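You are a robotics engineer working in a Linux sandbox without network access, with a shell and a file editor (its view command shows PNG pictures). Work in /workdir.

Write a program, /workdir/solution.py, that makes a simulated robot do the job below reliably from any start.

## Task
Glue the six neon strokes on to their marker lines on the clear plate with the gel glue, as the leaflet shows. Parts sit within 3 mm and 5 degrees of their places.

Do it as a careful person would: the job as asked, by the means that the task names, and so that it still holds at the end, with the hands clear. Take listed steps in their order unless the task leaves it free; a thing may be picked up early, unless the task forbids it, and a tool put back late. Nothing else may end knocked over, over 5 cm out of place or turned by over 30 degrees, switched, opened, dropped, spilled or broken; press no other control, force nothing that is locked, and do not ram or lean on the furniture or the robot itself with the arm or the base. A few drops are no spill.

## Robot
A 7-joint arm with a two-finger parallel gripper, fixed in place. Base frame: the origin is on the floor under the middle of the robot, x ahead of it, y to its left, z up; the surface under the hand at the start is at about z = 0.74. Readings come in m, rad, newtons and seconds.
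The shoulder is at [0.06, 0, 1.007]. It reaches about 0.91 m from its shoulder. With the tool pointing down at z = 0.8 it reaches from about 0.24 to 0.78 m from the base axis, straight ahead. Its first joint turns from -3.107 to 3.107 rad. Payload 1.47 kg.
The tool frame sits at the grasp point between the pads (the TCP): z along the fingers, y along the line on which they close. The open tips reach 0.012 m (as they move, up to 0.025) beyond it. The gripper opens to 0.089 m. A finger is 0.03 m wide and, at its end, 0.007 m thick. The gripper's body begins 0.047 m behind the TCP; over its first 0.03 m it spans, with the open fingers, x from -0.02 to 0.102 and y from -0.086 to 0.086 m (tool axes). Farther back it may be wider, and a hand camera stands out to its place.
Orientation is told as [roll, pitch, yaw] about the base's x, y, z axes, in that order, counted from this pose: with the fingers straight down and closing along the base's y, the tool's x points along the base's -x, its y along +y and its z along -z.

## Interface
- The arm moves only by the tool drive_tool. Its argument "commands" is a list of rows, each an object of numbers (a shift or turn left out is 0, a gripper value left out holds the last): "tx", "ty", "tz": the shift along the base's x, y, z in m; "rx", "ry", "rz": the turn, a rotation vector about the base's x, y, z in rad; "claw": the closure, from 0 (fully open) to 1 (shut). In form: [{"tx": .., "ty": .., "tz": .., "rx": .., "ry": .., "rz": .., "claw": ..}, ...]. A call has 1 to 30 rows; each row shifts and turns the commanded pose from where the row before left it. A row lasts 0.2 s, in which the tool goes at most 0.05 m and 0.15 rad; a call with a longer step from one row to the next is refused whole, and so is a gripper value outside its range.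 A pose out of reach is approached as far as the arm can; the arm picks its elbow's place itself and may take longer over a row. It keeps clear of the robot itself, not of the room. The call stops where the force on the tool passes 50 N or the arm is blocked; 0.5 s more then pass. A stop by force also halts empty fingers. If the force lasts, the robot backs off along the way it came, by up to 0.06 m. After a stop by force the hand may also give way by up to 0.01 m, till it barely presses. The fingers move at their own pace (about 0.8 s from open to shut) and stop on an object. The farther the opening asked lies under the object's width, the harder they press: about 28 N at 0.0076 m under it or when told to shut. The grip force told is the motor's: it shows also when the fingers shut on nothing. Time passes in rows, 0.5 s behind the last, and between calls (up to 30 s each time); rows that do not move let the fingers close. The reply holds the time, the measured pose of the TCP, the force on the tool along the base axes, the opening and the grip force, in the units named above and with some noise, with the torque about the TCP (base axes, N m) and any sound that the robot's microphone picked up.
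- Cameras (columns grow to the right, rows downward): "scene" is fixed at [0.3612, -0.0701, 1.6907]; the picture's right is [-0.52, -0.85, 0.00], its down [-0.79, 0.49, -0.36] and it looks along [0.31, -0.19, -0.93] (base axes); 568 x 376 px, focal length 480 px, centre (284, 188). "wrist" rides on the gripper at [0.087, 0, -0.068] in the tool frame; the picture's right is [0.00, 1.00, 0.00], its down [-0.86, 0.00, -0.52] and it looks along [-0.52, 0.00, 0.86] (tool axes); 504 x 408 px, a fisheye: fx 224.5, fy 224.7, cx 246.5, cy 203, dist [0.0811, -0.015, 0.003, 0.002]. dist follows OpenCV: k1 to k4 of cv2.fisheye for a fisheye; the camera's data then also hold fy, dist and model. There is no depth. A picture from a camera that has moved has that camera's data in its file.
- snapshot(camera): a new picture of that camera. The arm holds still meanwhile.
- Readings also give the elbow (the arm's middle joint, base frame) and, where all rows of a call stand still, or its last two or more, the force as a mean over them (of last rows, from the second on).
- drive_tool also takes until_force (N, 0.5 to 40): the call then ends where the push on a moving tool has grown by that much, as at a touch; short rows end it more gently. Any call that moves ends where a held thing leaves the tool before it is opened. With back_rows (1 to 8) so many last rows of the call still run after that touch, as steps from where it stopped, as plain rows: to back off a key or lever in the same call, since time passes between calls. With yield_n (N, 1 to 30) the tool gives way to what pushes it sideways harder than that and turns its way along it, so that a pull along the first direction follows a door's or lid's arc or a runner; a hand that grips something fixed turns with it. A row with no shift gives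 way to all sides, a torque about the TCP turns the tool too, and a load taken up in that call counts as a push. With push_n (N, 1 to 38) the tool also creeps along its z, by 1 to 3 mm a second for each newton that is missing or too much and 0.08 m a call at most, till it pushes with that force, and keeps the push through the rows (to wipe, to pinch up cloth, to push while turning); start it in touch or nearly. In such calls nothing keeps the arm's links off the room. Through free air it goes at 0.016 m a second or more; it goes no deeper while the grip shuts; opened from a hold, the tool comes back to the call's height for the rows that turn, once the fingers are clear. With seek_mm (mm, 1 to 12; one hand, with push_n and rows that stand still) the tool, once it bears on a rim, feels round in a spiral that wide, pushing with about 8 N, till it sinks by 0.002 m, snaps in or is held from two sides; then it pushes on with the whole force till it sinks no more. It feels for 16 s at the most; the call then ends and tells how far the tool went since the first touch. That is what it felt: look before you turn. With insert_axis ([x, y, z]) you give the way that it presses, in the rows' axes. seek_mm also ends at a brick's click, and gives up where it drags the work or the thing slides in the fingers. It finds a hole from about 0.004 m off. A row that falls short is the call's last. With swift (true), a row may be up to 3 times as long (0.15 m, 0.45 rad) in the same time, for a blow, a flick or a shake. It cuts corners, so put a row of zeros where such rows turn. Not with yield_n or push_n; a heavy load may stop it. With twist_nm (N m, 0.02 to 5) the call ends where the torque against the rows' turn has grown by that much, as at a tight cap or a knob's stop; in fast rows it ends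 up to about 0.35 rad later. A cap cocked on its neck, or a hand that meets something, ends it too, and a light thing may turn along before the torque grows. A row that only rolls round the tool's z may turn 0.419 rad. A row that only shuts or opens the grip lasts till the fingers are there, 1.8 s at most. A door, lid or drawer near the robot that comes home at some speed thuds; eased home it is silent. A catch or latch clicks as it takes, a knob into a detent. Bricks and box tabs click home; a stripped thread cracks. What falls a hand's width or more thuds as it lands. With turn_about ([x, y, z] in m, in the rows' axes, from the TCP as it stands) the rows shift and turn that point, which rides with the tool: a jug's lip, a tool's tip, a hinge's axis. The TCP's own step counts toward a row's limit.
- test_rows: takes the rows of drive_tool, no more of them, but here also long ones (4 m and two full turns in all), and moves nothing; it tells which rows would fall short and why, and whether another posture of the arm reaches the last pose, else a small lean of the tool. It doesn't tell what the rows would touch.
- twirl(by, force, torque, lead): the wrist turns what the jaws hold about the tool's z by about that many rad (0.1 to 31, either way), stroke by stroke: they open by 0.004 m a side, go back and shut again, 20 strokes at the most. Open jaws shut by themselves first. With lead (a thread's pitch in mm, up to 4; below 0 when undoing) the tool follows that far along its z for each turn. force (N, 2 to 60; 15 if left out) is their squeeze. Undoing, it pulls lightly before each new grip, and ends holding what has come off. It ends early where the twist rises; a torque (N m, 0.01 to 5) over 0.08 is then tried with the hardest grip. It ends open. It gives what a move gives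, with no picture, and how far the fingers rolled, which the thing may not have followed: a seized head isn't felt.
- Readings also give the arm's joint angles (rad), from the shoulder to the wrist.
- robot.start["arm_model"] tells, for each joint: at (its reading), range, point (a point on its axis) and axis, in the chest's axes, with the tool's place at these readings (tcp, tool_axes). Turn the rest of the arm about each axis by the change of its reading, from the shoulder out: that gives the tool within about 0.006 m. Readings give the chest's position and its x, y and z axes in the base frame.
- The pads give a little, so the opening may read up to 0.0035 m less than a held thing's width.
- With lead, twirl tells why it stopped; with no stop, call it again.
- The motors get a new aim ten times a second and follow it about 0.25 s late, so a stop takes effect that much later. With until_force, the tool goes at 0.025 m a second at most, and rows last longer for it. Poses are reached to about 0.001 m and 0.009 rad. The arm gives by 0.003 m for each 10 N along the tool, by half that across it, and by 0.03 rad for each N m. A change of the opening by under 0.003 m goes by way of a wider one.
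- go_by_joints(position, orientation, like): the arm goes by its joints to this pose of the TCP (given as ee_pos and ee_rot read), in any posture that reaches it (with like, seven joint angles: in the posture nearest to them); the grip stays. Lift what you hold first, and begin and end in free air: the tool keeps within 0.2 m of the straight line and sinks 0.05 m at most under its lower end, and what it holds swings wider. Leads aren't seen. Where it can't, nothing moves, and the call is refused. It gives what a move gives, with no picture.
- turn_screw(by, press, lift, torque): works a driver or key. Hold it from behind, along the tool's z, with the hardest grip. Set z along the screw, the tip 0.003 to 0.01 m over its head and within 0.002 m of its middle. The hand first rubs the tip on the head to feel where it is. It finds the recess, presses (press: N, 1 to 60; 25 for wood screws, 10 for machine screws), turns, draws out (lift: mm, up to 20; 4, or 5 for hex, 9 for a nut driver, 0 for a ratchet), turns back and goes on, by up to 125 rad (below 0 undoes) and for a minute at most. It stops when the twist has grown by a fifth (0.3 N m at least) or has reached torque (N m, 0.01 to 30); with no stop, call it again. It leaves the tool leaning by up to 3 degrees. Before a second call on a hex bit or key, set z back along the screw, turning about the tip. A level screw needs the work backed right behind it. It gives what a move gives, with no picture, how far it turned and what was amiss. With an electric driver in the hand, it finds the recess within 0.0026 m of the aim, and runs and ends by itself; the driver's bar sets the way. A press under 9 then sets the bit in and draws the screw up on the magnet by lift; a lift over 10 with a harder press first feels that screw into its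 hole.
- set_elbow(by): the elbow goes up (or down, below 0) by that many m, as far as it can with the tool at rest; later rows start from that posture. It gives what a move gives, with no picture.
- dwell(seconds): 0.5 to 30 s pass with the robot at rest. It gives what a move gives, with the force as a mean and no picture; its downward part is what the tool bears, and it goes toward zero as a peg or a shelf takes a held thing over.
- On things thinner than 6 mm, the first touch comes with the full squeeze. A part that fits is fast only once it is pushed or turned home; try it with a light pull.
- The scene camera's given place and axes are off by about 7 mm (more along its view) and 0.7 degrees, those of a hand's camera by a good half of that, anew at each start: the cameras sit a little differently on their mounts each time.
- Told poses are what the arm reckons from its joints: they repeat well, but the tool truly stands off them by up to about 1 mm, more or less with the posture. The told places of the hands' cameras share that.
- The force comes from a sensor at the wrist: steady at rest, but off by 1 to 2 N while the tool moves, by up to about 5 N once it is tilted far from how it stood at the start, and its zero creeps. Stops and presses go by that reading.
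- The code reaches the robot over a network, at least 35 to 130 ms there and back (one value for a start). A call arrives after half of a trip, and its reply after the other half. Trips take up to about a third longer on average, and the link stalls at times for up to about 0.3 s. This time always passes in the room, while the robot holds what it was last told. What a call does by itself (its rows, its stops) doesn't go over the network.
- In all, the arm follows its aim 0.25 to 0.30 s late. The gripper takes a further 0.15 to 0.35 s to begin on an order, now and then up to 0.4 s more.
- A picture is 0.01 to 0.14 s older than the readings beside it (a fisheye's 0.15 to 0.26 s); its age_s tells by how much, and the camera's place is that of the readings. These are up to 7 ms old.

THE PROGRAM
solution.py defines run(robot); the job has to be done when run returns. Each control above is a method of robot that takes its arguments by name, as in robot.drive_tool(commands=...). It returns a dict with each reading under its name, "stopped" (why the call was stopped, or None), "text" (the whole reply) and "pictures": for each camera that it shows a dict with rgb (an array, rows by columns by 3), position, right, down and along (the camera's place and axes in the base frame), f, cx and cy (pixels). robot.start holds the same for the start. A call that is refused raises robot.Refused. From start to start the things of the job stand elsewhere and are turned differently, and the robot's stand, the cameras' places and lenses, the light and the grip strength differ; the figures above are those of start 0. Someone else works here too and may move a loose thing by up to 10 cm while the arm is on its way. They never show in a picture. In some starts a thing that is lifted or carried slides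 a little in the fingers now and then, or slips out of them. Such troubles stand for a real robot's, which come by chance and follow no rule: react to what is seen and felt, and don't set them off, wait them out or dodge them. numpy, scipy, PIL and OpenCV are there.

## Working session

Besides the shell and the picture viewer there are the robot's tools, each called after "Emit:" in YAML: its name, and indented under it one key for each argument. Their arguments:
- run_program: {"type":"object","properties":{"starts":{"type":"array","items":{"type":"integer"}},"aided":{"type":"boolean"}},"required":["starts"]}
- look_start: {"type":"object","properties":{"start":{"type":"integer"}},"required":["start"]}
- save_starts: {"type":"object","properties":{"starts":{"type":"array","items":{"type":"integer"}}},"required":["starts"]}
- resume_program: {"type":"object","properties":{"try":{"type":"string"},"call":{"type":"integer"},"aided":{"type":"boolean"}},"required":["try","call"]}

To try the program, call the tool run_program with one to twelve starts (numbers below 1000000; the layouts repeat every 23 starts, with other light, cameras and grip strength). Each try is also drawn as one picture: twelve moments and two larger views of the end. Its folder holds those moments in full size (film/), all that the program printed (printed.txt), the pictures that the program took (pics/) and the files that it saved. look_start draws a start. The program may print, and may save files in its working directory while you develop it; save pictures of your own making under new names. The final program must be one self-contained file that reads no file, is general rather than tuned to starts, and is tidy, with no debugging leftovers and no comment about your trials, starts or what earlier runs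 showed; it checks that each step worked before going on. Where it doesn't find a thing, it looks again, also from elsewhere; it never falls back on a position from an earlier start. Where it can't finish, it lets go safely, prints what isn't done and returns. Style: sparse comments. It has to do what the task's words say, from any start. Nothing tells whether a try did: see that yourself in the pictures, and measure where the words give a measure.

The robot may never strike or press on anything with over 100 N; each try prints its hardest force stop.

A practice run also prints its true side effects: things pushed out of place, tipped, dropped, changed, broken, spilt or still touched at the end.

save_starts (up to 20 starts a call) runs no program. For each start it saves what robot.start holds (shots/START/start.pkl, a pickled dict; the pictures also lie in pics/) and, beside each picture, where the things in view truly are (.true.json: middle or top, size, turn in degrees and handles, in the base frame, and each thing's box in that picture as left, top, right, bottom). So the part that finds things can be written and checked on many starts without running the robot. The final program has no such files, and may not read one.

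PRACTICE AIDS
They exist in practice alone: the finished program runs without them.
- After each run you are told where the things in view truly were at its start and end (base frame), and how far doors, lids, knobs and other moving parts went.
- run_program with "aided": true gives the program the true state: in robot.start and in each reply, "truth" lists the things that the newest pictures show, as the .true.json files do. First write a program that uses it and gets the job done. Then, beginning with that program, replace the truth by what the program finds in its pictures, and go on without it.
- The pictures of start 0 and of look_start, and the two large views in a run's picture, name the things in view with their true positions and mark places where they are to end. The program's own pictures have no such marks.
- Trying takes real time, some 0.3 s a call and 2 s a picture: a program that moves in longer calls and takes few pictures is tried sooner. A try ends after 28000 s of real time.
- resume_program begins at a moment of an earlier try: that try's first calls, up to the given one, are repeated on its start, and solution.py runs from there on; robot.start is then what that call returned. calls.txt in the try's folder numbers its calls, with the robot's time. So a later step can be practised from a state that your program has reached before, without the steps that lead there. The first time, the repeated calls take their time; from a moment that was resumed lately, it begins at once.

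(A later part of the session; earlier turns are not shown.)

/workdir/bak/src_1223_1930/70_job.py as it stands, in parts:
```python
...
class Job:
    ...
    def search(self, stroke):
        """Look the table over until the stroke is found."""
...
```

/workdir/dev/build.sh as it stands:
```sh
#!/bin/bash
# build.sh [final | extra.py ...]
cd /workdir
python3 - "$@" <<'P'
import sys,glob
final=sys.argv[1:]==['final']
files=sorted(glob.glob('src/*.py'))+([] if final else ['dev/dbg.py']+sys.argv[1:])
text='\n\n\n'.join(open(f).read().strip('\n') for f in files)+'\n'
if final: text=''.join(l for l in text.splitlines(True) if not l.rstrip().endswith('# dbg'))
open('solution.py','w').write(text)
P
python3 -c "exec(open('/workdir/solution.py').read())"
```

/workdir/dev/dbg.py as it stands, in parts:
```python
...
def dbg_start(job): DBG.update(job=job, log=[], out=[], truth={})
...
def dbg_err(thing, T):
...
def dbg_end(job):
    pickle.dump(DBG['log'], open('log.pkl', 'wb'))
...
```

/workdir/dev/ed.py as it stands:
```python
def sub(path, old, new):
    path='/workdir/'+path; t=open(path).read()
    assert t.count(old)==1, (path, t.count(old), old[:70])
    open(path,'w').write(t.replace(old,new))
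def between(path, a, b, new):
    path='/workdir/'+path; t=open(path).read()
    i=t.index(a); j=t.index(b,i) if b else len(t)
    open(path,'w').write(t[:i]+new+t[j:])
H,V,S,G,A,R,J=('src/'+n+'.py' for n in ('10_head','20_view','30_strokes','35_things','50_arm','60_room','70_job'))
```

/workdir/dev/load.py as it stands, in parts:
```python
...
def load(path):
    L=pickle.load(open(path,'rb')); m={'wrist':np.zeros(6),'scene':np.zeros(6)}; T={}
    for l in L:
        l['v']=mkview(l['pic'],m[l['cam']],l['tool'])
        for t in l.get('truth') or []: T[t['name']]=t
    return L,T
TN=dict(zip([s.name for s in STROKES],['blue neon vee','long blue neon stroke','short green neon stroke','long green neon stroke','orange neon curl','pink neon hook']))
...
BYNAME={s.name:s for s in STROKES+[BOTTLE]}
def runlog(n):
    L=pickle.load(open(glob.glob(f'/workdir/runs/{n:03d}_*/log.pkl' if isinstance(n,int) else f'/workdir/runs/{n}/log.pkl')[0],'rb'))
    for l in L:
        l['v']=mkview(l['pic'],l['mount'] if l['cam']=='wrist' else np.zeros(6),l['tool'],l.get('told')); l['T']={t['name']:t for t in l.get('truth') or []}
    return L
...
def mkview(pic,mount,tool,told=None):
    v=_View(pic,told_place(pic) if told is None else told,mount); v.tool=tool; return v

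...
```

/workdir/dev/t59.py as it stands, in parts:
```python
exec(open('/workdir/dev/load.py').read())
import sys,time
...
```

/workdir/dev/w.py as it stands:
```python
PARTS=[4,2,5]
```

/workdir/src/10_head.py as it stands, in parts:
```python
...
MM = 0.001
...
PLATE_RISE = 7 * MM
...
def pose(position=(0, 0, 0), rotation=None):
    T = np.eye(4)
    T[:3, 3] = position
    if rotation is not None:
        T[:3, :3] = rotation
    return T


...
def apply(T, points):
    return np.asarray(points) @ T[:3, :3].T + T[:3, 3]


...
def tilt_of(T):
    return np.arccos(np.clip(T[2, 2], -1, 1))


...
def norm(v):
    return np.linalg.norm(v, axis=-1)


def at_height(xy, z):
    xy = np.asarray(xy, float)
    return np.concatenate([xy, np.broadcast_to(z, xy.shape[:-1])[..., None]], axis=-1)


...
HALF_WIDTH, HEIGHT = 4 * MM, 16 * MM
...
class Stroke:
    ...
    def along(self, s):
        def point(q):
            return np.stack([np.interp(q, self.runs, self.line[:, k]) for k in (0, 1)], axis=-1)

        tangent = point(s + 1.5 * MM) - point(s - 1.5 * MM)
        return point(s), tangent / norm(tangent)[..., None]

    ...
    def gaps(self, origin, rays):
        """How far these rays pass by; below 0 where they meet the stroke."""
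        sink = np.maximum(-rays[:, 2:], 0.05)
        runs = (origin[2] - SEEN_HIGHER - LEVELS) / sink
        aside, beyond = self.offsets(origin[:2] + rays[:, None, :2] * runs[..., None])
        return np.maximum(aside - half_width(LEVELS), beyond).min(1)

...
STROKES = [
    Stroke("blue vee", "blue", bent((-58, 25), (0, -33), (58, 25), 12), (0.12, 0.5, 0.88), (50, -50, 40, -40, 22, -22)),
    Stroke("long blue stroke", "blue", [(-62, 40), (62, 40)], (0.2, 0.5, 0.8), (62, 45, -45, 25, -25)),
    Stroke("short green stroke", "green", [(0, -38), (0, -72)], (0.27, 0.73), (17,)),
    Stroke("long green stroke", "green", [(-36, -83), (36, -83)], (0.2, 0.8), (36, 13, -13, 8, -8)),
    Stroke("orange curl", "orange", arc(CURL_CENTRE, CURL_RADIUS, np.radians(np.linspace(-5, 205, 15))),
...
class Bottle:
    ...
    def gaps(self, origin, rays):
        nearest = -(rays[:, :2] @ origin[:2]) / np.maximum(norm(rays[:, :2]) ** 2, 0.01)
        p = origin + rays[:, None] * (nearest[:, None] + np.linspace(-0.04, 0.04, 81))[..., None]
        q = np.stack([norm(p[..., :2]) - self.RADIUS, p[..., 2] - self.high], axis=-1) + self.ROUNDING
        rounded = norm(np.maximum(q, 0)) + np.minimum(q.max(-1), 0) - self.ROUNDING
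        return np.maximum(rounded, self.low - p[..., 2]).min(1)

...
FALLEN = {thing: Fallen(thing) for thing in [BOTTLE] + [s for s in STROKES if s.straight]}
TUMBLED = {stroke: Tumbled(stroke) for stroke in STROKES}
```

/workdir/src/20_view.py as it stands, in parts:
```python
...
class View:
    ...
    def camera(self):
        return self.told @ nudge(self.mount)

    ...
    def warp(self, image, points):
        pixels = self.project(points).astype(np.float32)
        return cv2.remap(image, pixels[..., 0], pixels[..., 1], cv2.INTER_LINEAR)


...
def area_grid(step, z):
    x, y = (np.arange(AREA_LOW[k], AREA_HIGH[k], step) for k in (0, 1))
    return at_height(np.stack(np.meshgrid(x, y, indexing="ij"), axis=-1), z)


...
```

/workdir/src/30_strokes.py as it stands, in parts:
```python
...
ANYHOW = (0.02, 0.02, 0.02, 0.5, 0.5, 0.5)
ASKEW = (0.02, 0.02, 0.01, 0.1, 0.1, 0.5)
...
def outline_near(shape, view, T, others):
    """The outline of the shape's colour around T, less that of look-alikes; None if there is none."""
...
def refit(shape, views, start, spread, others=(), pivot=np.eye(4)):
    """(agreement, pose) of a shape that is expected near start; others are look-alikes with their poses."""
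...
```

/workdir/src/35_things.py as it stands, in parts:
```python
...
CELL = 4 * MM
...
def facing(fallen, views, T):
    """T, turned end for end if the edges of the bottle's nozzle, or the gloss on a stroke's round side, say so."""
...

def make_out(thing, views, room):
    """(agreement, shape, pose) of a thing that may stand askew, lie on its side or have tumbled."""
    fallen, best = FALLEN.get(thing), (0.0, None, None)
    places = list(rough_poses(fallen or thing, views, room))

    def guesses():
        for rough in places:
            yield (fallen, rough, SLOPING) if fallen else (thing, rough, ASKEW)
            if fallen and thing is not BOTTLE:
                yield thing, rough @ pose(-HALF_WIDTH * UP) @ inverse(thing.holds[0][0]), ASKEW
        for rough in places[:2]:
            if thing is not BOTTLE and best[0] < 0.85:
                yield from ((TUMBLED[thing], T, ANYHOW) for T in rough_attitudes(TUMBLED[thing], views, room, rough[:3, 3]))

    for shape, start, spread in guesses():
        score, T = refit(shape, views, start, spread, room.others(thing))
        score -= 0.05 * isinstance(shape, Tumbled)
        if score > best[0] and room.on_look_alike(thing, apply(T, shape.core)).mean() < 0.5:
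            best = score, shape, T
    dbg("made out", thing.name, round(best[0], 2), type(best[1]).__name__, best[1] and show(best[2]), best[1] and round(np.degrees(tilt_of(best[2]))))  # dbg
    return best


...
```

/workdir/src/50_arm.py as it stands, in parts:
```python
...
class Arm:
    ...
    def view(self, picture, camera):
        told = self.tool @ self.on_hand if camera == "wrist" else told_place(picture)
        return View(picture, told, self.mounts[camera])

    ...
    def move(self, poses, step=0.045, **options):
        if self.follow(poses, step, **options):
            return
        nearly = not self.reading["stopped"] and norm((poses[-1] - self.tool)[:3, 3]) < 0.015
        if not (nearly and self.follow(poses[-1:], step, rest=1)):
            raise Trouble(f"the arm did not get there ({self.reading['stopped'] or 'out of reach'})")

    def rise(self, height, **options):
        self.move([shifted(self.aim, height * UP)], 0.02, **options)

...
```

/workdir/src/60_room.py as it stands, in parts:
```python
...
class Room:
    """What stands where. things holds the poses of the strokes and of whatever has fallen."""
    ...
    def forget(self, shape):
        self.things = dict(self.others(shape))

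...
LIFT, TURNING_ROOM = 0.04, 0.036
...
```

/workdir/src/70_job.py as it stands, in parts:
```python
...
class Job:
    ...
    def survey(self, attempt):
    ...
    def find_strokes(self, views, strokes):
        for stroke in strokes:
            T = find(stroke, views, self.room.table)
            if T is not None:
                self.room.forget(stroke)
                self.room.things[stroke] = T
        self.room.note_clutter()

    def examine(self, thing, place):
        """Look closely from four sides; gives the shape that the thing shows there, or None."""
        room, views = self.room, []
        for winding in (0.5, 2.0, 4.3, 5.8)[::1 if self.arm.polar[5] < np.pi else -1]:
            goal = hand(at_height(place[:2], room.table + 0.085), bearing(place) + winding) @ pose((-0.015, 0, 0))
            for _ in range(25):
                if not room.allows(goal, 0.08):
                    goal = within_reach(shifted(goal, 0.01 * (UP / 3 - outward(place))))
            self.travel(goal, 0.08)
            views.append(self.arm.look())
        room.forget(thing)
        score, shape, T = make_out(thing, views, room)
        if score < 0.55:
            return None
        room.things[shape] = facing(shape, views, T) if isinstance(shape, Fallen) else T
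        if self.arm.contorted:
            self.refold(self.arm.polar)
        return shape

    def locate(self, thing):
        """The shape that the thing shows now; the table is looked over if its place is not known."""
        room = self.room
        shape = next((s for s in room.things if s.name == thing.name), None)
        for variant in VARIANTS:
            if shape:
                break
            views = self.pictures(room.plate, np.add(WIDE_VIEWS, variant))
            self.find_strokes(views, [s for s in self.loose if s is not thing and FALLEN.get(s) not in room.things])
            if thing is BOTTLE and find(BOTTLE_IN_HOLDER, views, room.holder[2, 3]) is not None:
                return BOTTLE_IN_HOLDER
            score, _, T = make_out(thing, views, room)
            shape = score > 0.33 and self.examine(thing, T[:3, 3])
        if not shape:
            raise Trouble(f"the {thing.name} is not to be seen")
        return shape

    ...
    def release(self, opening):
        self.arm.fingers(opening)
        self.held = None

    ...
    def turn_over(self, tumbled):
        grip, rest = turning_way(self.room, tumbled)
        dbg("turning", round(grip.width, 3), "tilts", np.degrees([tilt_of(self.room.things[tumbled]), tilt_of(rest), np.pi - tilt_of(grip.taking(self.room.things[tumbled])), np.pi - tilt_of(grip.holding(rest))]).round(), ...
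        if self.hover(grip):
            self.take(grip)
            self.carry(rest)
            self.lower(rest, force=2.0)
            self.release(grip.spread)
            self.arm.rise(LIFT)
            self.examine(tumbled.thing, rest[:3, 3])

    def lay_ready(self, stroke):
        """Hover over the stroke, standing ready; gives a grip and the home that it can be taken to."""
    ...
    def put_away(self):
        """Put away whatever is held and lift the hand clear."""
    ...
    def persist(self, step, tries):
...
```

View /tmp/a.png

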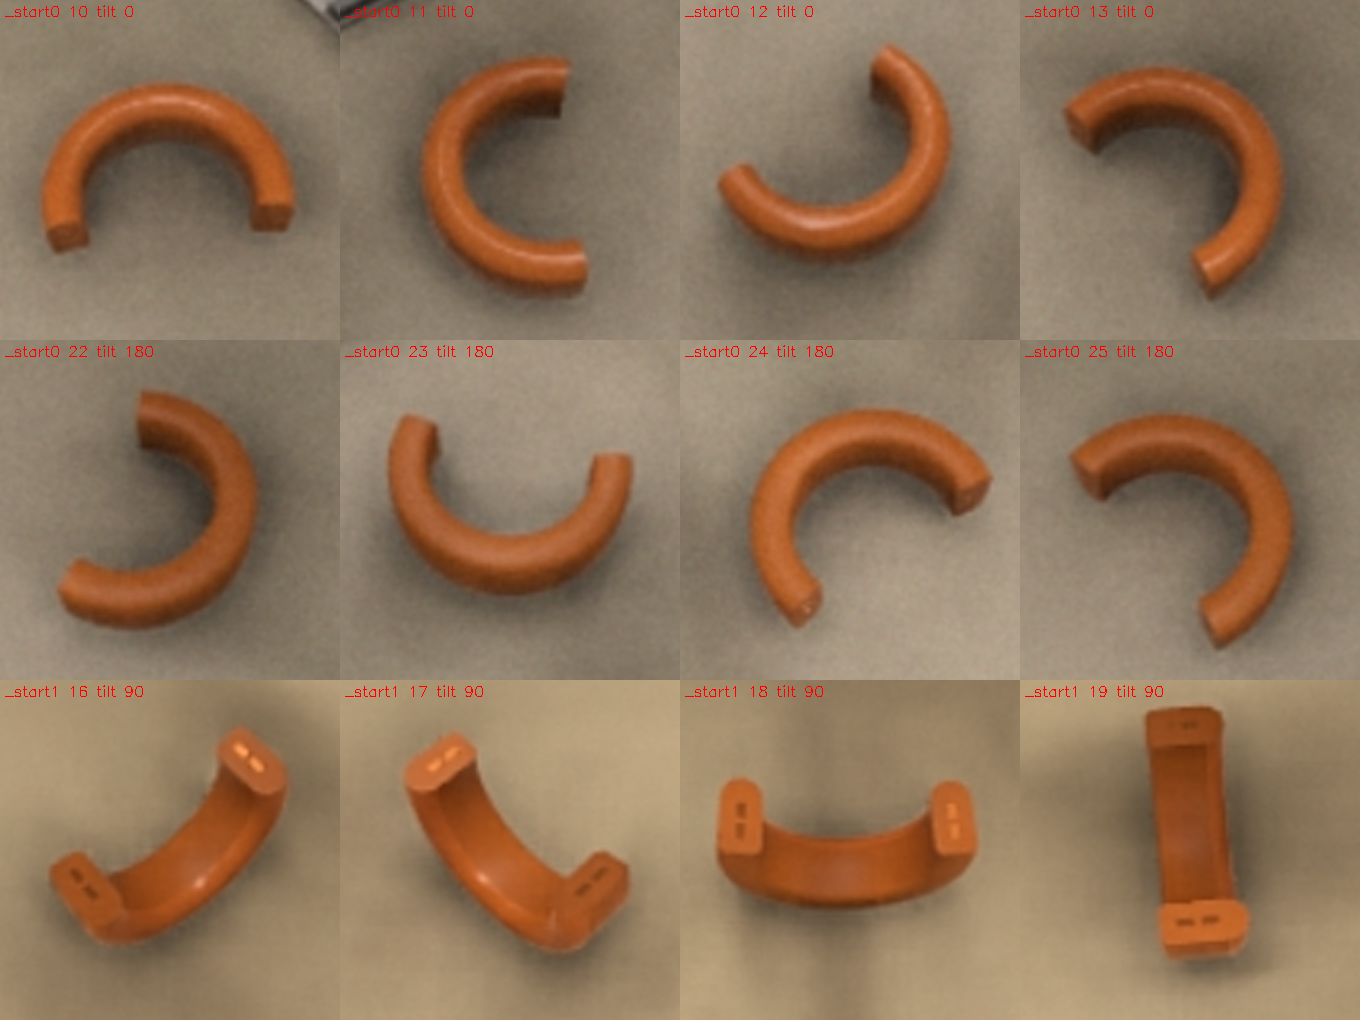

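```bash
cd /workdir; cat > dev/t60.py <<'E'
# collect 4-view examinations of strokes -> /tmp/exams.pkl
exec(open('/workdir/dev/load.py').read())
import sys,re,os
dbg=lambda *a:None
out=pickle.load(open('/tmp/exams.pkl','rb')) if os.path.exists('/tmp/exams.pkl') else {}
for d in sorted(sum([glob.glob(f'/workdir/runs/{int(a):03d}_*') for a in sys.argv[1:]],[])):
    if not os.path.exists(d+'/log.pkl'): continue
    L=None
    for line in open(d+'/out.txt'):
        m=re.search(r' p(\d+) made out (.*?) (\d\.\d+) ',line)
        if not m or 'bottle' in m[2]: continue
        L=L or runlog(d.split('/')[-1]); i=int(m[1]); ls=L[i-3:i+1]; s=BYNAME[m[2]]
        if (d,i) in out or not all(abs(l['opening']-.08)<.004 for l in ls): continue
        t=next((l['T'][TN[s.name]] for l in ls if TN[s.name] in l['T']),None)
        if not t: continue
        room=Room(ls[0]['plate'],None,[],np.ones(area_grid(CELL,0).shape[:2],bool)); room.things={BYNAME[k]:T for k,T in ls[0]['strokes'].items() if k!=s.name}
        sc,shape,T=make_out(s,[l['v'] for l in ls],room)
        if sc<.55 or isinstance(shape,Fallen): continue
        out[d,i]=dict(name=s.name,T=T,sc=sc,tilt=t['tilt'],z=t['centre'][2],ls=[{k:l[k] for k in('pic','mount','tool','told','plate','strokes') if k in l} for l in ls])
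pickle.dump(out,open('/tmp/exams.pkl','wb')); print(len(out))
E
time python3 dev/t60.py 30 31 32 33 34
cat > dev/t61.py <<'E'
exec(open('/workdir/dev/load.py').read())
dbg=lambda *a:None
def gloss(s,P,V):
    runs=np.arange(3*MM,s.length-2*MM,1*MM); p,t=s.along(runs); n=t[:,::-1]*[1,-1]
    a=np.radians(np.arange(-80,81,10)); nr=np.concatenate([n[:,None]*np.sin(a)[:,None],np.broadcast_to(np.cos(a)[:,None],(len(p),len(a),1))],-1)
    pts=apply(P,at_height(p,HEIGHT-HALF_WIDTH)[:,None]+HALF_WIDTH*nr); res=[]
    for v in V:
        to=v.camera[:3,3]-pts; cos=((nr@P[:3,:3].T)*to).sum(-1)/norm(to)
        im=v.warp(v.rgb.astype(np.float32),pts); ch=np.median(im,(0,1)).argsort()
        g=cv2.blur(im[...,ch[0]],(1,5))/np.median(im[...,ch[2]])
        r=np.minimum(g[:,3:-3]-g[:,:-6],g[:,3:-3]-g[:,6:])*(np.minimum(cos[:,:-6],cos[:,6:])>.4)
        res.append(np.percentile(r.max(1),75))
    return np.mean(res)
def cost(sh,P,V,oth):
    O=[outline_near(sh,v,P,oth) for v in V]; g=np.concatenate([o.gaps(sh,P)[~o.doubtful] for o in O if o])/MM
    g=g[np.abs(g)<2]; g-=np.median(g); return np.abs(g).mean()
for (d,i),e in pickle.load(open('/tmp/exams.pkl','rb')).items():
    s=BYNAME[e['name']]; tb=TUMBLED[s]; V=[mkview(l['pic'],l['mount'],l['tool'],l.get('told')) for l in e['ls']]
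    oth=[(BYNAME[k],T) for k,T in e['ls'][0]['strokes'].items() if k!=s.name]
    Ps=sorted([refit(tb,V,P,ANYHOW,oth)[1] for P in (e['T'],e['T']@tb.twin)],key=tilt_of); tz=e['ls'][0]['plate'][2,3]-PLATE_RISE
    print(d[14:].replace('_start','_'),i,s.name[-8:],e['tilt'],round(e['z']*1000-740),'|',' | '.join(f"{np.degrees(tilt_of(P)):.0f} h{(apply(P,s.core)[:,2].mean()-tz)*1000-8:.1f} c{cost(tb,P,V,oth):.3f} g{gloss(s,P,V)*1000:.0f}" for P in Ps))
E
time python3 dev/t61.py
```

```text
91
030_11 27 blue vee 0 15 | 1 h8.9 c0.270 g158 | 180 h6.4 c0.286 g0
030_11 39 blue vee 0 8 | 0 h1.4 c0.262 g185 | 180 h-1.2 c0.275 g0
030_11 144 nge curl 119 17 | 62 h5.5 c0.334 g2 | 119 h6.3 c0.176 g0
030_11 153 nge curl 119 17 | 62 h5.5 c0.370 g0 | 119 h6.4 c0.171 g0
030_11 164 nge curl 119 17 | 61 h6.5 c0.464 g1 | 119 h7.0 c0.363 g0
030_11 173 nge curl 119 17 | 62 h5.6 c0.408 g1 | 119 h6.5 c0.185 g0
030_11 182 nge curl 119 17 | 62 h5.8 c0.325 g2 | 119 h6.5 c0.224 g0
030_11 193 nge curl 119 17 | 63 h5.7 c0.353 g2 | 119 h6.6 c0.170 g0
030_11 202 nge curl 119 17 | 62 h5.9 c0.341 g1 | 119 h6.6 c0.191 g0
030_11 211 nge curl 119 17 | 62 h6.0 c0.308 g1 | 119 h6.9 c0.167 g0
030_11 222 nge curl 119 17 | 62 h6.2 c0.374 g0 | 119 h6.9 c0.219 g0
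030_11 231 nge curl 119 17 | 62 h6.3 c0.313 g0 | 119 h7.2 c0.186 g0
030_11 240 nge curl 119 17 | 62 h5.5 c0.425 g2 | 119 h6.2 c0.275 g0
030_11 260 nge curl 119 17 | 62 h5.9 c0.343 g3 | 119 h6.8 c0.164 g0
030_11 269 nge curl 119 17 | 61 h5.9 c0.410 g1 | 119 h6.8 c0.193 g0
030_11 289 nge curl 119 17 | 62 h5.6 c0.356 g0 | 119 h6.3 c0.179 g0
030_11 298 nge curl 119 17 | 62 h5.5 c0.422 g3 | 119 h6.5 c0.178 g0
030_11 309 nge curl 119 17 | 62 h5.8 c0.374 g0 | 119 h6.6 c0.181 g0
030_11 318 nge curl 119 17 | 62 h6.0 c0.349 g1 | 119 h6.8 c0.205 g0
030_11 327 nge curl 119 17 | 63 h5.5 c0.399 g1 | 119 h6.5 c0.196 g0
030_14 28 blue vee 0 15 | 0 h8.9 c0.337 g145 | 180 h6.7 c0.322 g0
030_14 77 nge curl 90 25 | 90 h15.1 c0.242 g0 | 91 h14.7 c0.346 g0
030_14 91 nge curl 90 25 | 90 h15.0 c0.216 g0 | 90 h14.6 c0.350 g0
030_14 102 nge curl 90 25 | 90 h14.7 c0.249 g0 | 90 h14.3 c0.352 g0
030_14 116 nge curl 90 25 | 90 h14.8 c0.204 g0 | 90 h14.4 c0.350 g0
030_14 127 nge curl 90 25 | 90 h15.0 c0.215 g0 | 91 h14.6 c0.355 g0
030_14 141 nge curl 90 25 | 90 h14.9 c0.237 g0 | 90 h14.4 c0.346 g0
030_14 152 nge curl 90 25 | 90 h14.5 c0.287 g0 | 90 h14.0 c0.396 g0
030_14 166 nge curl 90 25 | 90 h14.6 c0.237 g0 | 91 h14.3 c0.301 g0
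030_14 177 nge curl 90 25 | 90 h15.0 c0.279 g0 | 91 h14.6 c0.340 g0
030_14 191 nge curl 90 25 | 90 h14.8 c0.252 g0 | 91 h14.4 c0.327 g0
030_14 202 nge curl 90 25 | 90 h15.2 c0.273 g0 | 90 h14.6 c0.391 g0
030_14 216 nge curl 90 25 | 90 h14.8 c0.220 g0 | 90 h14.4 c0.354 g0
030_14 227 nge curl 90 25 | 90 h14.9 c0.228 g0 | 91 h14.5 c0.359 g0
030_14 241 nge curl 90 25 | 90 h14.9 c0.240 g0 | 90 h14.4 c0.341 g0
030_16 57 nge curl 141 22 | 39 h16.2 c0.562 g52 | 141 h14.4 c0.501 g0
030_16 77 nge curl 0 8 | 0 h0.4 c0.264 g171 | 180 h-2.1 c0.258 g0
030_22 28 blue vee 0 8 | 0 h1.7 c0.173 g158 | 180 h-0.7 c0.174 g0
030_22 46 blue vee 0 15 | 1 h8.9 c0.270 g164 | 179 h6.7 c0.244 g0
030_8 63 nge curl 0 8 | 2 h1.1 c0.448 g129 | 177 h-1.0 c0.471 g0
032_11 61 n stroke 180 8 | 1 h3.1 c0.254 g111 | 179 h0.5 c0.222 g0
032_11 137 nge curl 90 17 | 90 h6.6 c0.214 g0 | 91 h7.3 c0.222 g0
032_11 146 nge curl 90 17 | 90 h6.7 c0.222 g0 | 90 h7.4 c0.316 g0
032_11 155 nge curl 90 17 | 90 h6.6 c0.191 g0 | 90 h7.2 c0.303 g0
032_11 166 nge curl 90 17 | 90 h6.4 c0.217 g0 | 91 h7.3 c0.258 g0
032_11 175 nge curl 90 17 | 90 h7.1 c0.346 g0 | 90 h6.6 c0.217 g0
032_11 184 nge curl 90 17 | 90 h6.6 c0.224 g0 | 91 h7.4 c0.227 g0
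032_11 195 nge curl 90 17 | 90 h6.8 c0.185 g0 | 90 h7.7 c0.257 g0
032_11 204 nge curl 90 17 | 90 h6.6 c0.191 g0 | 90 h7.2 c0.300 g0
032_11 213 nge curl 90 17 | 90 h6.8 c0.230 g0 | 91 h7.6 c0.246 g0
032_11 224 nge curl 90 17 | 90 h6.6 c0.200 g0 | 90 h7.2 c0.245 g0
032_11 233 nge curl 90 17 | 90 h7.0 c0.210 g0 | 90 h7.7 c0.270 g0
032_11 242 nge curl 90 17 | 90 h6.5 c0.172 g0 | 91 h7.3 c0.249 g0
032_11 253 nge curl 90 17 | 90 h6.5 c0.210 g0 | 91 h7.1 c0.286 g0
032_11 262 nge curl 90 17 | 90 h6.6 c0.190 g0 | 91 h7.2 c0.267 g0
032_11 271 nge curl 90 17 | 90 h6.7 c0.264 g0 | 90 h7.4 c0.301 g0
032_11 282 nge curl 90 17 | 90 h7.3 c0.315 g0 | 90 h6.8 c0.244 g0
032_11 291 nge curl 90 17 | 90 h7.5 c0.260 g0 | 90 h8.1 c0.321 g0
032_11 300 nge curl 90 17 | 90 h6.8 c0.189 g0 | 90 h7.4 c0.247 g0
032_16 80 e stroke 6 13 | 5 h5.7 c0.268 g238 | 174 h3.4 c0.273 g0
032_16 192 ink hook 0 8 | 0 h0.8 c0.227 g136 | 179 h-2.0 c0.604 g0
032_3 36 e stroke 0 8 | 0 h1.9 c0.199 g154 | 180 h-0.7 c0.220 g0
032_3 106 nge curl 180 8 | 1 h2.9 c0.213 g117 | 180 h0.3 c0.189 g0
032_8 27 blue vee 0 15 | 0 h8.8 c0.327 g253 | 180 h6.4 c0.335 g0
032_8 39 blue vee 0 15 | 1 h9.0 c0.298 g242 | 180 h6.5 c0.293 g0
033_0 13 nge curl 0 8 | 0 h1.3 c0.227 g173 | 180 h-1.2 c0.218 g0
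033_0 19 nge curl 90 18 | 88 h6.1 c0.356 g0 | 90 h6.2 c0.179 g0
033_0 25 nge curl 180 8 | 1 h2.3 c0.226 g117 | 179 h-0.2 c0.184 g0
033_0 30 n stroke 0 8 | 2 h1.3 c0.233 g154 | 179 h-1.1 c0.281 g0
033_0 36 n stroke 0 8 | 2 h1.2 c0.194 g180 | 178 h-1.2 c0.250 g0
033_0 46 ink hook 0 8 | 1 h1.5 c0.356 g124 | 178 h-0.1 c0.632 g0
033_0 52 ink hook 90 15 | 90 h1.7 c0.229 g0 | 91 h1.9 c0.393 g0
033_0 58 ink hook 90 15 | 90 h1.6 c0.203 g0 | 91 h2.1 c0.352 g0
033_0 64 ink hook 90 15 | 89 h1.6 c0.331 g0 | 90 h2.2 c0.341 g0
033_0 70 ink hook 90 15 | 89 h1.9 c0.360 g0 | 89 h2.2 c0.209 g0
033_0 76 ink hook 90 15 | 89 h1.7 c0.310 g0 | 90 h1.6 c0.350 g0
033_0 82 ink hook 90 15 | 89 h1.9 c0.320 g0 | 89 h1.9 c0.269 g0
033_1 13 nge curl 0 8 | 1 h0.5 c0.259 g170 | 179 h-1.9 c0.267 g0
033_1 19 nge curl 90 17 | 90 h5.1 c0.347 g0 | 90 h5.3 c0.219 g0
033_1 25 nge curl 180 8 | 0 h2.4 c0.236 g106 | 180 h-0.2 c0.211 g0
033_1 31 nge curl 90 17 | 89 h5.8 c0.266 g0 | 90 h5.9 c0.262 g0
033_1 37 nge curl 0 8 | 1 h0.6 c0.214 g188 | 180 h-1.9 c0.228 g0
033_1 41 n stroke 0 8 | 1 h0.9 c0.186 g197 | 179 h-1.5 c0.224 g0
033_1 51 ink hook 0 8 | 1 h1.0 c0.313 g130 | 179 h-1.4 c0.646 g0
033_1 57 ink hook 90 15 | 90 h1.4 c0.368 g0 | 91 h1.0 c0.247 g0
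033_1 63 ink hook 90 15 | 90 h0.8 c0.217 g0 | 90 h1.4 c0.437 g0
033_1 69 ink hook 90 15 | 89 h1.4 c0.234 g0 | 90 h1.8 c0.377 g0
033_1 75 ink hook 90 15 | 89 h1.7 c0.389 g0 | 90 h2.0 c0.240 g0
033_1 81 ink hook 90 15 | 89 h1.2 c0.389 g0 | 90 h1.6 c0.199 g0
033_1 87 ink hook 90 15 | 90 h1.5 c0.238 g0 | 92 h1.3 c0.419 g0
034_6 28 blue vee 0 8 | 1 h1.1 c0.309 g155 | 179 h-1.4 c0.300 g0
real	5m3.972s
user	5m0.635s
sys	0m2.937s

real	1m24.358s
user	1m23.916s
sys	0m0.849s
```

```bash
cd /workdir; cat > dev/t62.py <<'E'
exec(open('/workdir/dev/load.py').read())
import os
dbg=lambda *a:None
E=pickle.load(open('/tmp/exams.pkl','rb'))
C=pickle.load(open('/tmp/flat.pkl','rb')) if os.path.exists('/tmp/flat.pkl') else {}
def gloss(s,P,V,k,mode):
    runs=np.arange(3*MM,s.length-2*MM,1*MM); p,t=s.along(runs); n=t[:,::-1]*[1,-1]
    a=np.radians(np.arange(-70,71,10)); nr=np.concatenate([n[:,None]*np.sin(a)[:,None],np.broadcast_to(np.cos(a)[:,None],(len(p),len(a),1))],-1)
    pts=apply(P,at_height(p,HEIGHT-HALF_WIDTH)[:,None]+HALF_WIDTH*nr); res=[]
    for v in V:
        to=v.camera[:3,3]-pts; cos=((nr@P[:3,:3].T)*to).sum(-1)/norm(to)
        im=cv2.blur(v.warp(v.rgb.astype(np.float32),pts),(1,7)); ch=np.median(im,(0,1)).argsort()
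        g=[im[...,ch[0]]/im[...,ch[2]], np.log(im.mean(2)), np.log(im[...,ch[0]]+10)][mode]
        r=(g[:,k:-k]-(g[:,:-2*k]+g[:,2*k:])/2)*(np.minimum(cos[:,:-2*k],cos[:,2*k:])>.5)
        res.append(np.percentile(r.max(1),75))
    return np.mean(res)
tiles=[]
for (d,i),e in sorted(E.items(),key=lambda x:x[1]['tilt']):
    if 20<e['tilt']<160: continue
    s=BYNAME[e['name']]; tb=TUMBLED[s]; V=[mkview(l['pic'],l['mount'],l['tool'],l.get('told')) for l in e['ls']]
    oth=[(BYNAME[k],T) for k,T in e['ls'][0]['strokes'].items() if k!=s.name]
    if (d,i) not in C: C[d,i]=sorted([refit(tb,V,P,ANYHOW,oth)[1] for P in (e['T'],e['T']@tb.twin)],key=tilt_of)
    Ps=C[d,i]
    print(d[14:].replace('_start','_'),i,s.name[-8:],e['tilt'],'|',[[round(gloss(s,Ps[0],V,k,m)*1000) for k in (1,2)] for m in range(3)])
pickle.dump(C,open('/tmp/flat.pkl','wb'))
E
python3 dev/t62.py
```

```text
030_11 27 blue vee 0 | [[26, 67], [56, 141], [82, 211]]
030_11 39 blue vee 0 | [[27, 73], [57, 160], [84, 233]]
030_14 28 blue vee 0 | [[32, 71], [73, 172], [100, 237]]
030_16 77 nge curl 0 | [[45, 105], [84, 194], [166, 405]]
030_22 28 blue vee 0 | [[22, 63], [48, 141], [66, 194]]
030_22 46 blue vee 0 | [[24, 64], [51, 140], [70, 193]]
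030_8 63 nge curl 0 | [[36, 87], [73, 177], [128, 323]]
032_16 192 ink hook 0 | [[26, 54], [64, 139], [82, 178]]
032_3 36 e stroke 0 | [[30, 70], [65, 154], [94, 223]]
032_8 27 blue vee 0 | [[47, 115], [95, 225], [138, 337]]
032_8 39 blue vee 0 | [[47, 108], [101, 227], [143, 332]]
033_0 13 nge curl 0 | [[38, 96], [73, 185], [134, 349]]
033_0 30 n stroke 0 | [[29, 68], [80, 186], [92, 212]]
033_0 36 n stroke 0 | [[20, 54], [56, 158], [63, 175]]
033_0 46 ink hook 0 | [[18, 45], [52, 142], [63, 171]]
033_1 13 nge curl 0 | [[46, 105], [91, 211], [181, 433]]
033_1 37 nge curl 0 | [[51, 110], [103, 219], [199, 449]]
033_1 41 n stroke 0 | [[35, 74], [106, 223], [120, 248]]
033_1 51 ink hook 0 | [[27, 51], [72, 146], [92, 184]]
034_6 28 blue vee 0 | [[28, 65], [66, 153], [90, 213]]
032_16 80 e stroke 6 | [[44, 105], [97, 209], [131, 297]]
032_11 61 n stroke 180 | [[12, 37], [29, 90], [35, 110]]
032_3 106 nge curl 180 | [[16, 53], [27, 96], [51, 182]]
033_0 25 nge curl 180 | [[17, 57], [34, 108], [62, 204]]
033_1 25 nge curl 180 | [[16, 51], [30, 100], [61, 204]]
```

```bash
cd /workdir; cat > /tmp/e.py <<'E'
exec(open('/workdir/dev/ed.py').read())
sub(G,'''def make_out(thing, views, room):''','''def gloss_on_top(stroke, view, T):
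    """How much a thin bright line stands out along the stroke's top."""
    p, t = stroke.along(np.arange(3 * MM, stroke.length - 2 * MM, MM))
    angles = np.radians(np.arange(-70, 71, 10))
    normals = at_height(t[:, None, ::-1] * [1, -1] * np.sin(angles)[:, None], np.cos(angles))
    points = apply(T, at_height(p, HEIGHT - HALF_WIDTH)[:, None] + HALF_WIDTH * normals)
    sights = view.camera[:3, 3] - points
    faced = (normals @ T[:3, :3].T * sights).sum(-1) > 0.5 * norm(sights)
    light = np.log(cv2.blur(view.warp(view.rgb.mean(2, dtype=np.float32), points), (1, 7)) + 1)
    ridge = (light[:, 2:-2] - (light[:, :-4] + light[:, 4:]) / 2) * (faced[:, :-4] & faced[:, 4:])
    return np.percentile(ridge.max(1), 75)


def right_way_up(stroke, views, room, T):
    """The stroke's shape and pose, T or its twin: the round top is glossy, and shows in the outline."""
    tumbled, others = TUMBLED[stroke], room.others(stroke)

    def evidence(P):
        outlines = filter(None, (outline_near(tumbled, view, P, others) for view in views))
        gaps = np.concatenate([[0.0]] + [o.gaps(tumbled, P)[~o.doubtful] / MM for o in outlines])
        gaps = gaps[np.abs(gaps) < 2]
        gloss = np.mean([gloss_on_top(stroke, view, P) for view in views]) - 0.12 if tilt_of(P) < 0.35 else 0
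        dbg("twin", round(np.degrees(tilt_of(P))), round(gloss, 3), round(np.abs(gaps - np.median(gaps)).mean(), 3), "h", round((apply(P, stroke.core)[:, 2].mean() - room.table) * 1000 - 8, 1))  # dbg
        return 1.5 * gloss - np.abs(gaps - np.median(gaps)).mean()

    T = max((refit(tumbled, views, P, ANYHOW, others)[1] for P in (T, T @ tumbled.twin)), key=evidence)
    return (stroke, refit(stroke, views, T, ASKEW, others)[1]) if tilt_of(T) < 0.35 else (tumbled, T)


def make_out(thing, views, room):''')
sub(J,'''        room.things[shape] = facing(shape, views, T) if isinstance(shape, Fallen) else T
''','''        shape, T = (shape, facing(shape, views, T)) if isinstance(shape, Fallen) else right_way_up(thing, views, room, T)
        room.things[shape] = T
        dbg("seen", type(shape).__name__, dbg_err(shape, T))  # dbg
''')
sub(J,'''            self.find_strokes(views, [s for s in self.loose if s is not thing and FALLEN.get(s) not in room.things])
''','''            self.find_strokes(views, [s for s in self.loose if s is not thing
                                      and not {FALLEN.get(s), TUMBLED[s]} & set(room.things)])
''')
E
python3 /tmp/e.py
cat > dev/exp_turn.py <<'E'
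import traceback
def truth_of(job, thing):
    for cam in ('wrist', 'scene'):
        t = [t for t in job.arm.robot.snapshot(camera=cam)['truth'] if t['name'] == TN[thing.name]]
        if t: return t[0]
    return dict(tilt=None, centre=None)
def run(robot):
    job = Job(robot); dbg_start(job); job.survey(0); arm, room = job.arm, job.room
    for k, flips in PARTS:
        s = STROKES[k]; tb = TUMBLED[s]
        try:
            for n in range(flips):
                shape = job.locate(s); T = room.things[shape]
                if isinstance(shape, Fallen) or tilt_of(T) > 2.9: break
                room.forget(s); room.things[tb] = T @ tb.twin
                job.turn_over(tb); dbg('SEEN', k, truth_of(job, s)['tilt'])
            dbg('RECOVER', k)
            job.persist(lambda _: (job.put_away(), job.lay_ready(s)), 3)
            dbg('READY', k, truth_of(job, s)['tilt'])
        except Trouble as e:
            dbg('TROUBLE', e); job.put_away()
        except Exception as e: dbg('ERROR', traceback.format_exc()[-700:])
    dbg_end(job)
E
echo 'PARTS=[(4,2),(5,1),(2,2)]' > dev/w.py; dev/build.sh dev/exp_turn.py dev/w.py
```

```text
(no output)
```

Emit:
run_program:
  starts: [4,9,13,18]
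  aided: true

```text
start 4: the program ran to its end; ended at 179 s after 119 calls; force stops 0; side effects: none; picture: runs/035_start4/film.png
truly, at the start (base frame, m): blue neon vee middle [0.64, 0.157, 0.748], turned -96.0 degrees; long blue neon stroke middle [0.408, 0.112, 0.748], turned -98.0 degrees; short green neon stroke middle [0.431, -0.224, 0.748], turned 68.0 degrees; long green neon stroke middle [0.405, -0.057, 0.748], turned 64.0 degrees; orange neon curl middle [0.723, 0.171, 0.748], turned -25.0 degrees; pink neon hook middle [0.736, -0.055, 0.748], turned 91.0 degrees; marked clear plate middle [0.57, -0.08, 0.745], turned -90.0 degrees; gel glue bottle middle [0.685, -0.275, 0.8], turned -90.0 degrees
truly, at the end (base frame, m): blue neon vee middle [0.64, 0.157, 0.748], turned -96.0 degrees; long blue neon stroke middle [0.408, 0.112, 0.748], turned -98.0 degrees; short green neon stroke middle [0.451, -0.243, 0.748], turned 90.0 degrees; long green neon stroke middle [0.405, -0.057, 0.748], turned 64.0 degrees; orange neon curl middle [0.8, 0.196, 0.748], turned -21.0 degrees; pink neon hook middle [0.554, -0.242, 0.748], turned 175.0 degrees; marked clear plate middle [0.57, -0.08, 0.745], turned -90.0 degrees; gel glue bottle middle [0.685, -0.275, 0.8], turned -90.0 degrees; cocktail sign leaflet middle [0.869, -0.08, 0.873], turned -90.0 degrees

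start 9: the program ran to its end; ended at 1172 s after 798 calls; force stops 0; side effects: none; picture: runs/035_start9/film.png
truly, at the start (base frame, m): blue neon vee middle [0.563, 0.334, 0.748], turned 89.0 degrees; long blue neon stroke middle [0.399, 0.377, 0.748], turned 7.0 degrees; short green neon stroke middle [0.724, -0.066, 0.748], turned 67.0 degrees; long green neon stroke middle [0.599, -0.184, 0.748], turned 43.0 degrees; orange neon curl middle [0.38, 0.223, 0.748], turned 33.0 degrees; pink neon hook middle [0.428, -0.171, 0.748], turned -81.0 degrees; gel glue bottle middle [0.685, -0.125, 0.8], turned -90.0 degrees; marked clear plate middle [0.57, 0.07, 0.745], turned -90.0 degrees
truly, at the end (base frame, m): blue neon vee middle [0.563, 0.334, 0.748], turned 89.0 degrees; long blue neon stroke middle [0.399, 0.377, 0.748], turned 7.0 degrees; short green neon stroke middle [0.724, -0.066, 0.748], turned 67.0 degrees; long green neon stroke middle [0.599, -0.184, 0.748], turned 43.0 degrees; orange neon curl middle [0.39, 0.193, 0.748], turned 48.0 degrees; pink neon hook middle [0.468, -0.116, 0.748], turned -166.0 degrees; gel glue bottle middle [0.685, -0.125, 0.8], turned -90.0 degrees; marked clear plate middle [0.57, 0.07, 0.745], turned -90.0 degrees
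the pink hook could not be laid ready; trying again

start 13: the program ran to its end; ended at 1874 s after 1289 calls; force stops 0; side effects: none; picture: runs/035_start13/film.png
truly, at the start (base frame, m): blue neon vee middle [0.502, 0.131, 0.748], turned -166.0 degrees; long blue neon stroke middle [0.334, -0.067, 0.748], turned 22.0 degrees; short green neon stroke middle [0.727, -0.283, 0.748], turned -148.0 degrees; long green neon stroke middle [0.499, -0.398, 0.748], turned 27.0 degrees; orange neon curl middle [0.59, -0.015, 0.748], turned -38.0 degrees; pink neon hook middle [0.371, -0.22, 0.748], turned -85.0 degrees; new module middle [0.52, 0.275, 0.749], turned -84.0 degrees; scrap tray middle [0.645, 0.235, 0.752], turned -90.0 degrees
truly, at the end (base frame, m): blue neon vee middle [0.502, 0.131, 0.748], turned -166.0 degrees; long blue neon stroke middle [0.334, -0.067, 0.748], turned 22.0 degrees; short green neon stroke middle [0.428, -0.337, 0.748], turned -90.0 degrees; long green neon stroke middle [0.499, -0.398, 0.748], turned 27.0 degrees; orange neon curl middle [0.599, -0.018, 0.748], turned -31.0 degrees; pink neon hook middle [0.377, -0.223, 0.755], turned 172.0 degrees; marked clear plate middle [0.57, -0.18, 0.745], turned -90.0 degrees; gel glue bottle middle [0.685, -0.375, 0.8], turned -90.0 degrees
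the pink hook could not be laid ready; trying again
the pink hook could not be laid ready; trying again

start 18: the program ran to its end; ended at 1643 s after 1130 calls; force stops 0; side effects: none; picture: runs/035_start18/film.png
truly, at the start (base frame, m): blue neon vee middle [0.65, 0.049, 0.748], turned -108.0 degrees; long blue neon stroke middle [0.469, 0.044, 0.748], turned -118.0 degrees; short green neon stroke middle [0.589, -0.379, 0.748], turned 125.0 degrees; long green neon stroke middle [0.474, -0.384, 0.748], turned -85.0 degrees; orange neon curl middle [0.755, -0.013, 0.748], turned 118.0 degrees; pink neon hook middle [0.666, -0.448, 0.748], turned 122.0 degrees; marked clear plate middle [0.62, -0.18, 0.745], turned -90.0 degrees; gel glue bottle middle [0.735, -0.375, 0.8], turned -90.0 degrees
truly, at the end (base frame, m): blue neon vee middle [0.65, 0.049, 0.748], turned -108.0 degrees; long blue neon stroke middle [0.469, 0.044, 0.748], turned -118.0 degrees; short green neon stroke middle [0.43, -0.272, 0.748], turned -90.0 degrees; long green neon stroke middle [0.474, -0.384, 0.748], turned -85.0 degrees; orange neon curl middle [0.761, 0.08, 0.748], turned 128.0 degrees; pink neon hook middle [0.433, -0.205, 0.755], turned 177.0 degrees; marked clear plate middle [0.62, -0.18, 0.745], turned -90.0 degrees; gel glue bottle middle [0.735, -0.375, 0.8], turned -90.0 degrees
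the pink hook could not be laid ready; trying again
the pink hook could not be laid ready; trying again
```

```bash
cd /workdir; for s in 4 9; do echo "# $s"; grep -E "SEEN|RECOVER|READY|TROUBLE|ERROR|twin|turning|seen|over " runs/035_start$s/out.txt | sed -E 's/ +/ /g' | cut -c1-130 | head -42; done
```

```text
# 4
 39.5 p9 turning 0.05 tilts [180. 88. 34. 57.] fall 0.0008
 50.9 p10 over orange curl 0.97 [ 0.5 -1.2 -1. ] err [-3.2 -1.4 0.1] tilt 0 / 180 cost 0.0
 58.1 p10 TROUBLE the fingers did not close on the orange curl
 59.5 p10 turning 0.008 tilts [180. 88. 34. 57.] fall 0.0
 68.7 p11 over pink hook 0.81 [-1.1 -0.4 1.9] err [-0.8 0.8 0.1] tilt 0 / 180 cost 0.0
 80.9 p11 TROUBLE the pink hook slipped out of the fingers
 81.7 p11 turning 0.008 tilts [180. 128. 17. 54.] fall 0.0117
 86.2 p12 over short green stroke 0.99 [-0.7 -0.4 -0.1] err [0. 0.5 0.1] tilt 0 / 180 cost 0.0
 122.7 p17 seen Fallen err [0. 0.2 1.1] tilt 90
 122.7 p17 SEEN 2 90
 122.7 p17 RECOVER 2
 135.2 p18 over short green stroke 0.98 [-1.4 -0.3 0.3] err [-1.4 -0.1 1.1] tilt 90 cost 2.25
 178.6 p22 over short green stroke 0.95 [1. 1. 0.] err [ 1. -0.4 0.1] 0 tilt 0 cost 0.0
 178.6 p22 READY 2 0
# 9
 44.2 p9 turning 0.05 tilts [180. 88. 34. 57.] fall 0.0008
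 54.2 p10 over orange curl 1.0 [-0.1 -0.9 0.1] err [-0.3 -3.5 0.3] tilt 0 / 180 cost 0.0
 90.5 p15 twin 90 0 0.192 h 5.5
 90.5 p15 twin 91 0 0.292 h 6.0
 90.5 p15 seen Tumbled err [-0. -0.1 0.2] tilt 90 / 90
 90.5 p15 SEEN 4 90
 90.5 p15 turning 0.05 tilts [90. 0. 35. 56.] fall 0.0009
 105.1 p16 over orange curl 1.0 [-0.2 -0. 0. ] err [-1.9 -2.6 -0.2] tilt 90 / 90 cost 0.0
 144.6 p21 twin 0 -0.015 0.216 h 2.3
 144.6 p21 twin 180 0 0.18 h -0.3
 144.6 p21 seen Tumbled err [-0.3 -1. -0. ] tilt 180 / 180
 150.2 p21 SEEN 4 180
 150.2 p21 RECOVER 4
 151.1 p21 turning 0.05 tilts [180. 106. 17. 57.] fall 0.0037
 154.8 p22 over orange curl 0.99 [ 0.4 -0.6 0.1] err [ 0. -1.6 -0. ] tilt 180 / 180 cost 0.0
 191.4 p27 twin 91 0 0.266 h 6.0
 191.4 p27 twin 90 0 0.217 h 6.0
 191.4 p27 seen Tumbled err [-0.3 -0.9 1.4] tilt 90 / 90
 191.4 p27 turning 0.05 tilts [90. 0. 35. 56.] fall 0.0009
 206.6 p28 over orange curl 0.98 [-0.5 -0.1 -0. ] err [ 0.7 -1.9 1.4] tilt 90 / 90 cost 0.0
 248.1 p33 twin 1 0.062 0.266 h 1.1
 248.1 p33 twin 179 0 0.274 h -1.5
 248.1 p33 seen Stroke err [-0.1 -0.1 0.7] 0 tilt 0
 260.2 p34 over orange curl 0.99 [ 0.1 -0.1 -0.2] err [ 0. -0. 0.7] -0 tilt 0 cost 0.0
 260.2 p34 READY 4 0
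 260.2 p34 turning 0.008 tilts [180. 88. 34. 57.] fall 0.0
 269.3 p35 over pink hook 0.82 [1. 0.3 0.1] err [ 0.3 -1. 0.3] tilt 0 / 180 cost 0.0
 306.3 p40 twin 90 0 0.243 h 1.4
 306.3 p40 twin 91 0 0.363 h 2.1
 306.3 p40 seen Tumbled err [0.1 0.4 0.6] tilt 90 / 90
 306.3 p40 SEEN 5 90
 306.3 p40 RECOVER 5
 311.0 p40 turning 0.016 tilts [90. 34. 0. 56.] fall 0.0045
 315.8 p41 over pink hook 0.93 [ 0.6 0.2 -0. ] err [ 0.9 -0.1 0.6] tilt 90 / 90 cost 0.0
 353.6 p46 twin 90 0 0.2 h 1.6
 353.6 p46 twin 88 0 0.404 h 1.4
 353.6 p46 seen Tumbled err [-0.1 -0.1 0.8] tilt 90 / 90
 353.6 p46 turning 0.016 tilts [90. 34. 0. 56.] fall 0.0045
 359.1 p47 over pink hook 0.99 [0.1 0. 0. ] err [-0.1 -0.3 0.8] tilt 90 / 90 cost 0.0
 391.5 p52 twin 91 0 0.285 h 1.6
 391.5 p52 twin 87 0 0.527 h 1.3
 391.5 p52 seen Tumbled err [0.2 0. 0.8] tilt 90 / 91
```

```bash
cd /workdir; for s in 13 18; do echo "# $s"; grep -E "SEEN|RECOVER|READY|TROUBLE|ERROR|twin|turning|seen" runs/035_start$s/out.txt | sed -E 's/ +/ /g' | cut -d' ' -f3- | cut -c1-70 | awk '/RECOVER 5/{skip=1} /TROUBLE.*laid ready/{n++} /turning 0.008 tilts \[180. 1/{skip=0} !skip' | tr '\n' ';' | fold -w 3000; echo; done
```

```text
# 13
p9 turning 0.05 tilts [180. 88. 34. 57.] fall 0.0008;p15 twin 90 0 0.214 h 6.0;p15 twin 91 0 0.242 h 6.3;p15 seen Tumbled err [1.3 0.1 0.6] tilt 90 / 90;p15 SEEN 4 90;p15 turning 0.05 tilts [90. 0. 35. 56.] fall 0.0009;p21 twin 1 -0.004 0.253 h 2.0;p21 twin 180 0 0.222 h -0.5;p21 seen Tumbled err [ 0.8 -0.1 -0.3] tilt 180 / 180;p21 SEEN 4 180;p21 RECOVER 4;p21 turning 0.05 tilts [180. 106. 17. 57.] fall 0.0037;p27 twin 90 0 0.243 h 6.3;p27 twin 90 0 0.327 h 6.2;p27 seen Tumbled err [1. 0.4 1.7] tilt 90 / 90;p27 turning 0.05 tilts [90. 0. 35. 56.] fall 0.0114;p33 twin 2 0.062 0.309 h 1.9;p33 twin 177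 0 0.309 h -0.5;p33 seen Stroke err [ 1.1 -0.2 1.6] -0 tilt 0;p34 READY 4 0;p34 turning 0.008 tilts [180. 88. 34. 57.] fall 0.0;p40 twin 89 0 0.335 h 2.5;p40 twin 90 0 0.235 h 1.5;p40 seen Tumbled err [ 0.8 -0.4 0.8] tilt 90 / 90;p40 SEEN 5 90;turning 0.008 tilts [180. 128. 17. 54.] fall 0.0117;seen Fallen err [ 0.4 -1.1 1.2] tilt 90;SEEN 2 90;RECOVER 2;READY 2 0;
# 18
p9 turning 0.05 tilts [180. 88. 34. 57.] fall 0.0108;p10 TROUBLE the fingers did not close on the orange curl;p10 turning 0.008 tilts [180. 88. 34. 57.] fall 0.0;p16 twin 90 0 0.322 h 2.0;p16 twin 89 0 0.271 h 1.2;p16 seen Tumbled err [-0.4 -0.5 0.5] tilt 90 / 89;p16 SEEN 5 90;turning 0.008 tilts [180. 128. 17. 54.] fall 0.0117;seen Fallen err [ 0.4 -0.2 1.5] tilt 90;SEEN 2 90;RECOVER 2;READY 2 0;
```

```bash
cd /workdir; sed -i "s/        if (d,i) in out or not all/        if 'Tumbled' in line and 20<int(line.split()[-1])<160: continue\n        if (d,i) in out or not all/" dev/t60.py; python3 dev/t60.py 35; python3 dev/t62.py | grep 035_
```

```text
97
035_13 33 nge curl 0 | [[38, 99], [70, 183], [126, 332]]
035_9 33 nge curl 0 | [[38, 89], [73, 183], [135, 338]]
035_9 150 ink hook 0 | [[23, 54], [60, 145], [77, 185]]
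035_13 21 nge curl 180 | [[21, 68], [37, 117], [65, 217]]
035_9 21 nge curl 180 | [[17, 55], [33, 106], [60, 196]]
035_9 144 ink hook 180 | [[11, 35], [31, 103], [36, 120]]
```

```bash
cd /workdir; cat > /tmp/e.py <<'E'
exec(open('/workdir/dev/ed.py').read())
sub(G,'''    ridge = (light[:, 2:-2] - (light[:, :-4] + light[:, 4:]) / 2) * (faced[:, :-4] & faced[:, 4:])
''','''    ridge = (light[:, 1:-1] - (light[:, :-2] + light[:, 2:]) / 2) * (faced[:, :-2] & faced[:, 2:])
''')
sub(G,'''for view in views]) - 0.12 if''','''for view in views]) - 0.043 if''')
sub(G,'''return 1.5 * gloss -''','''return 10 * gloss -''')
sub(J,'''            self.release(grip.spread)
            self.arm.rise(LIFT)
''','''            self.release(grip.spread)
            self.arm.move([self.arm.aim @ pose((0, 0, -0.025))], 0.01)
            self.arm.rise(LIFT)
''')
E
python3 /tmp/e.py
sed -i 's/job.lay_ready(s)), 3)/job.lay_ready(s)), 1)/' dev/exp_turn.py
echo 'PARTS=[(5,1)]' > dev/w.py; dev/build.sh dev/exp_turn.py dev/w.py
```

```text
(no output)
```

Emit:
run_program:
  starts: [13]
  aided: true

```text
start 13: the program ran to its end; ended at 146 s after 97 calls; force stops 0; side effects: none; picture: runs/036_start13/film.png
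truly, at the start (base frame, m): blue neon vee middle [0.502, 0.131, 0.748], turned -166.0 degrees; long blue neon stroke middle [0.334, -0.067, 0.748], turned 22.0 degrees; short green neon stroke middle [0.727, -0.283, 0.748], turned -148.0 degrees; long green neon stroke middle [0.499, -0.398, 0.748], turned 27.0 degrees; orange neon curl middle [0.59, -0.015, 0.748], turned -38.0 degrees; pink neon hook middle [0.371, -0.22, 0.748], turned -85.0 degrees; new module middle [0.52, 0.275, 0.749], turned -84.0 degrees; scrap tray middle [0.645, 0.235, 0.752], turned -90.0 degrees
truly, at the end (base frame, m): blue neon vee middle [0.502, 0.131, 0.748], turned -166.0 degrees; long blue neon stroke middle [0.334, -0.067, 0.748], turned 22.0 degrees; short green neon stroke middle [0.727, -0.283, 0.748], turned -148.0 degrees; long green neon stroke middle [0.499, -0.398, 0.748], turned 27.0 degrees; orange neon curl middle [0.59, -0.015, 0.748], turned -38.0 degrees; pink neon hook middle [0.37, -0.214, 0.748], turned -67.0 degrees; marked clear plate middle [0.57, -0.18, 0.745], turned -90.0 degrees; gel glue bottle middle [0.685, -0.375, 0.8], turned -90.0 degrees
```

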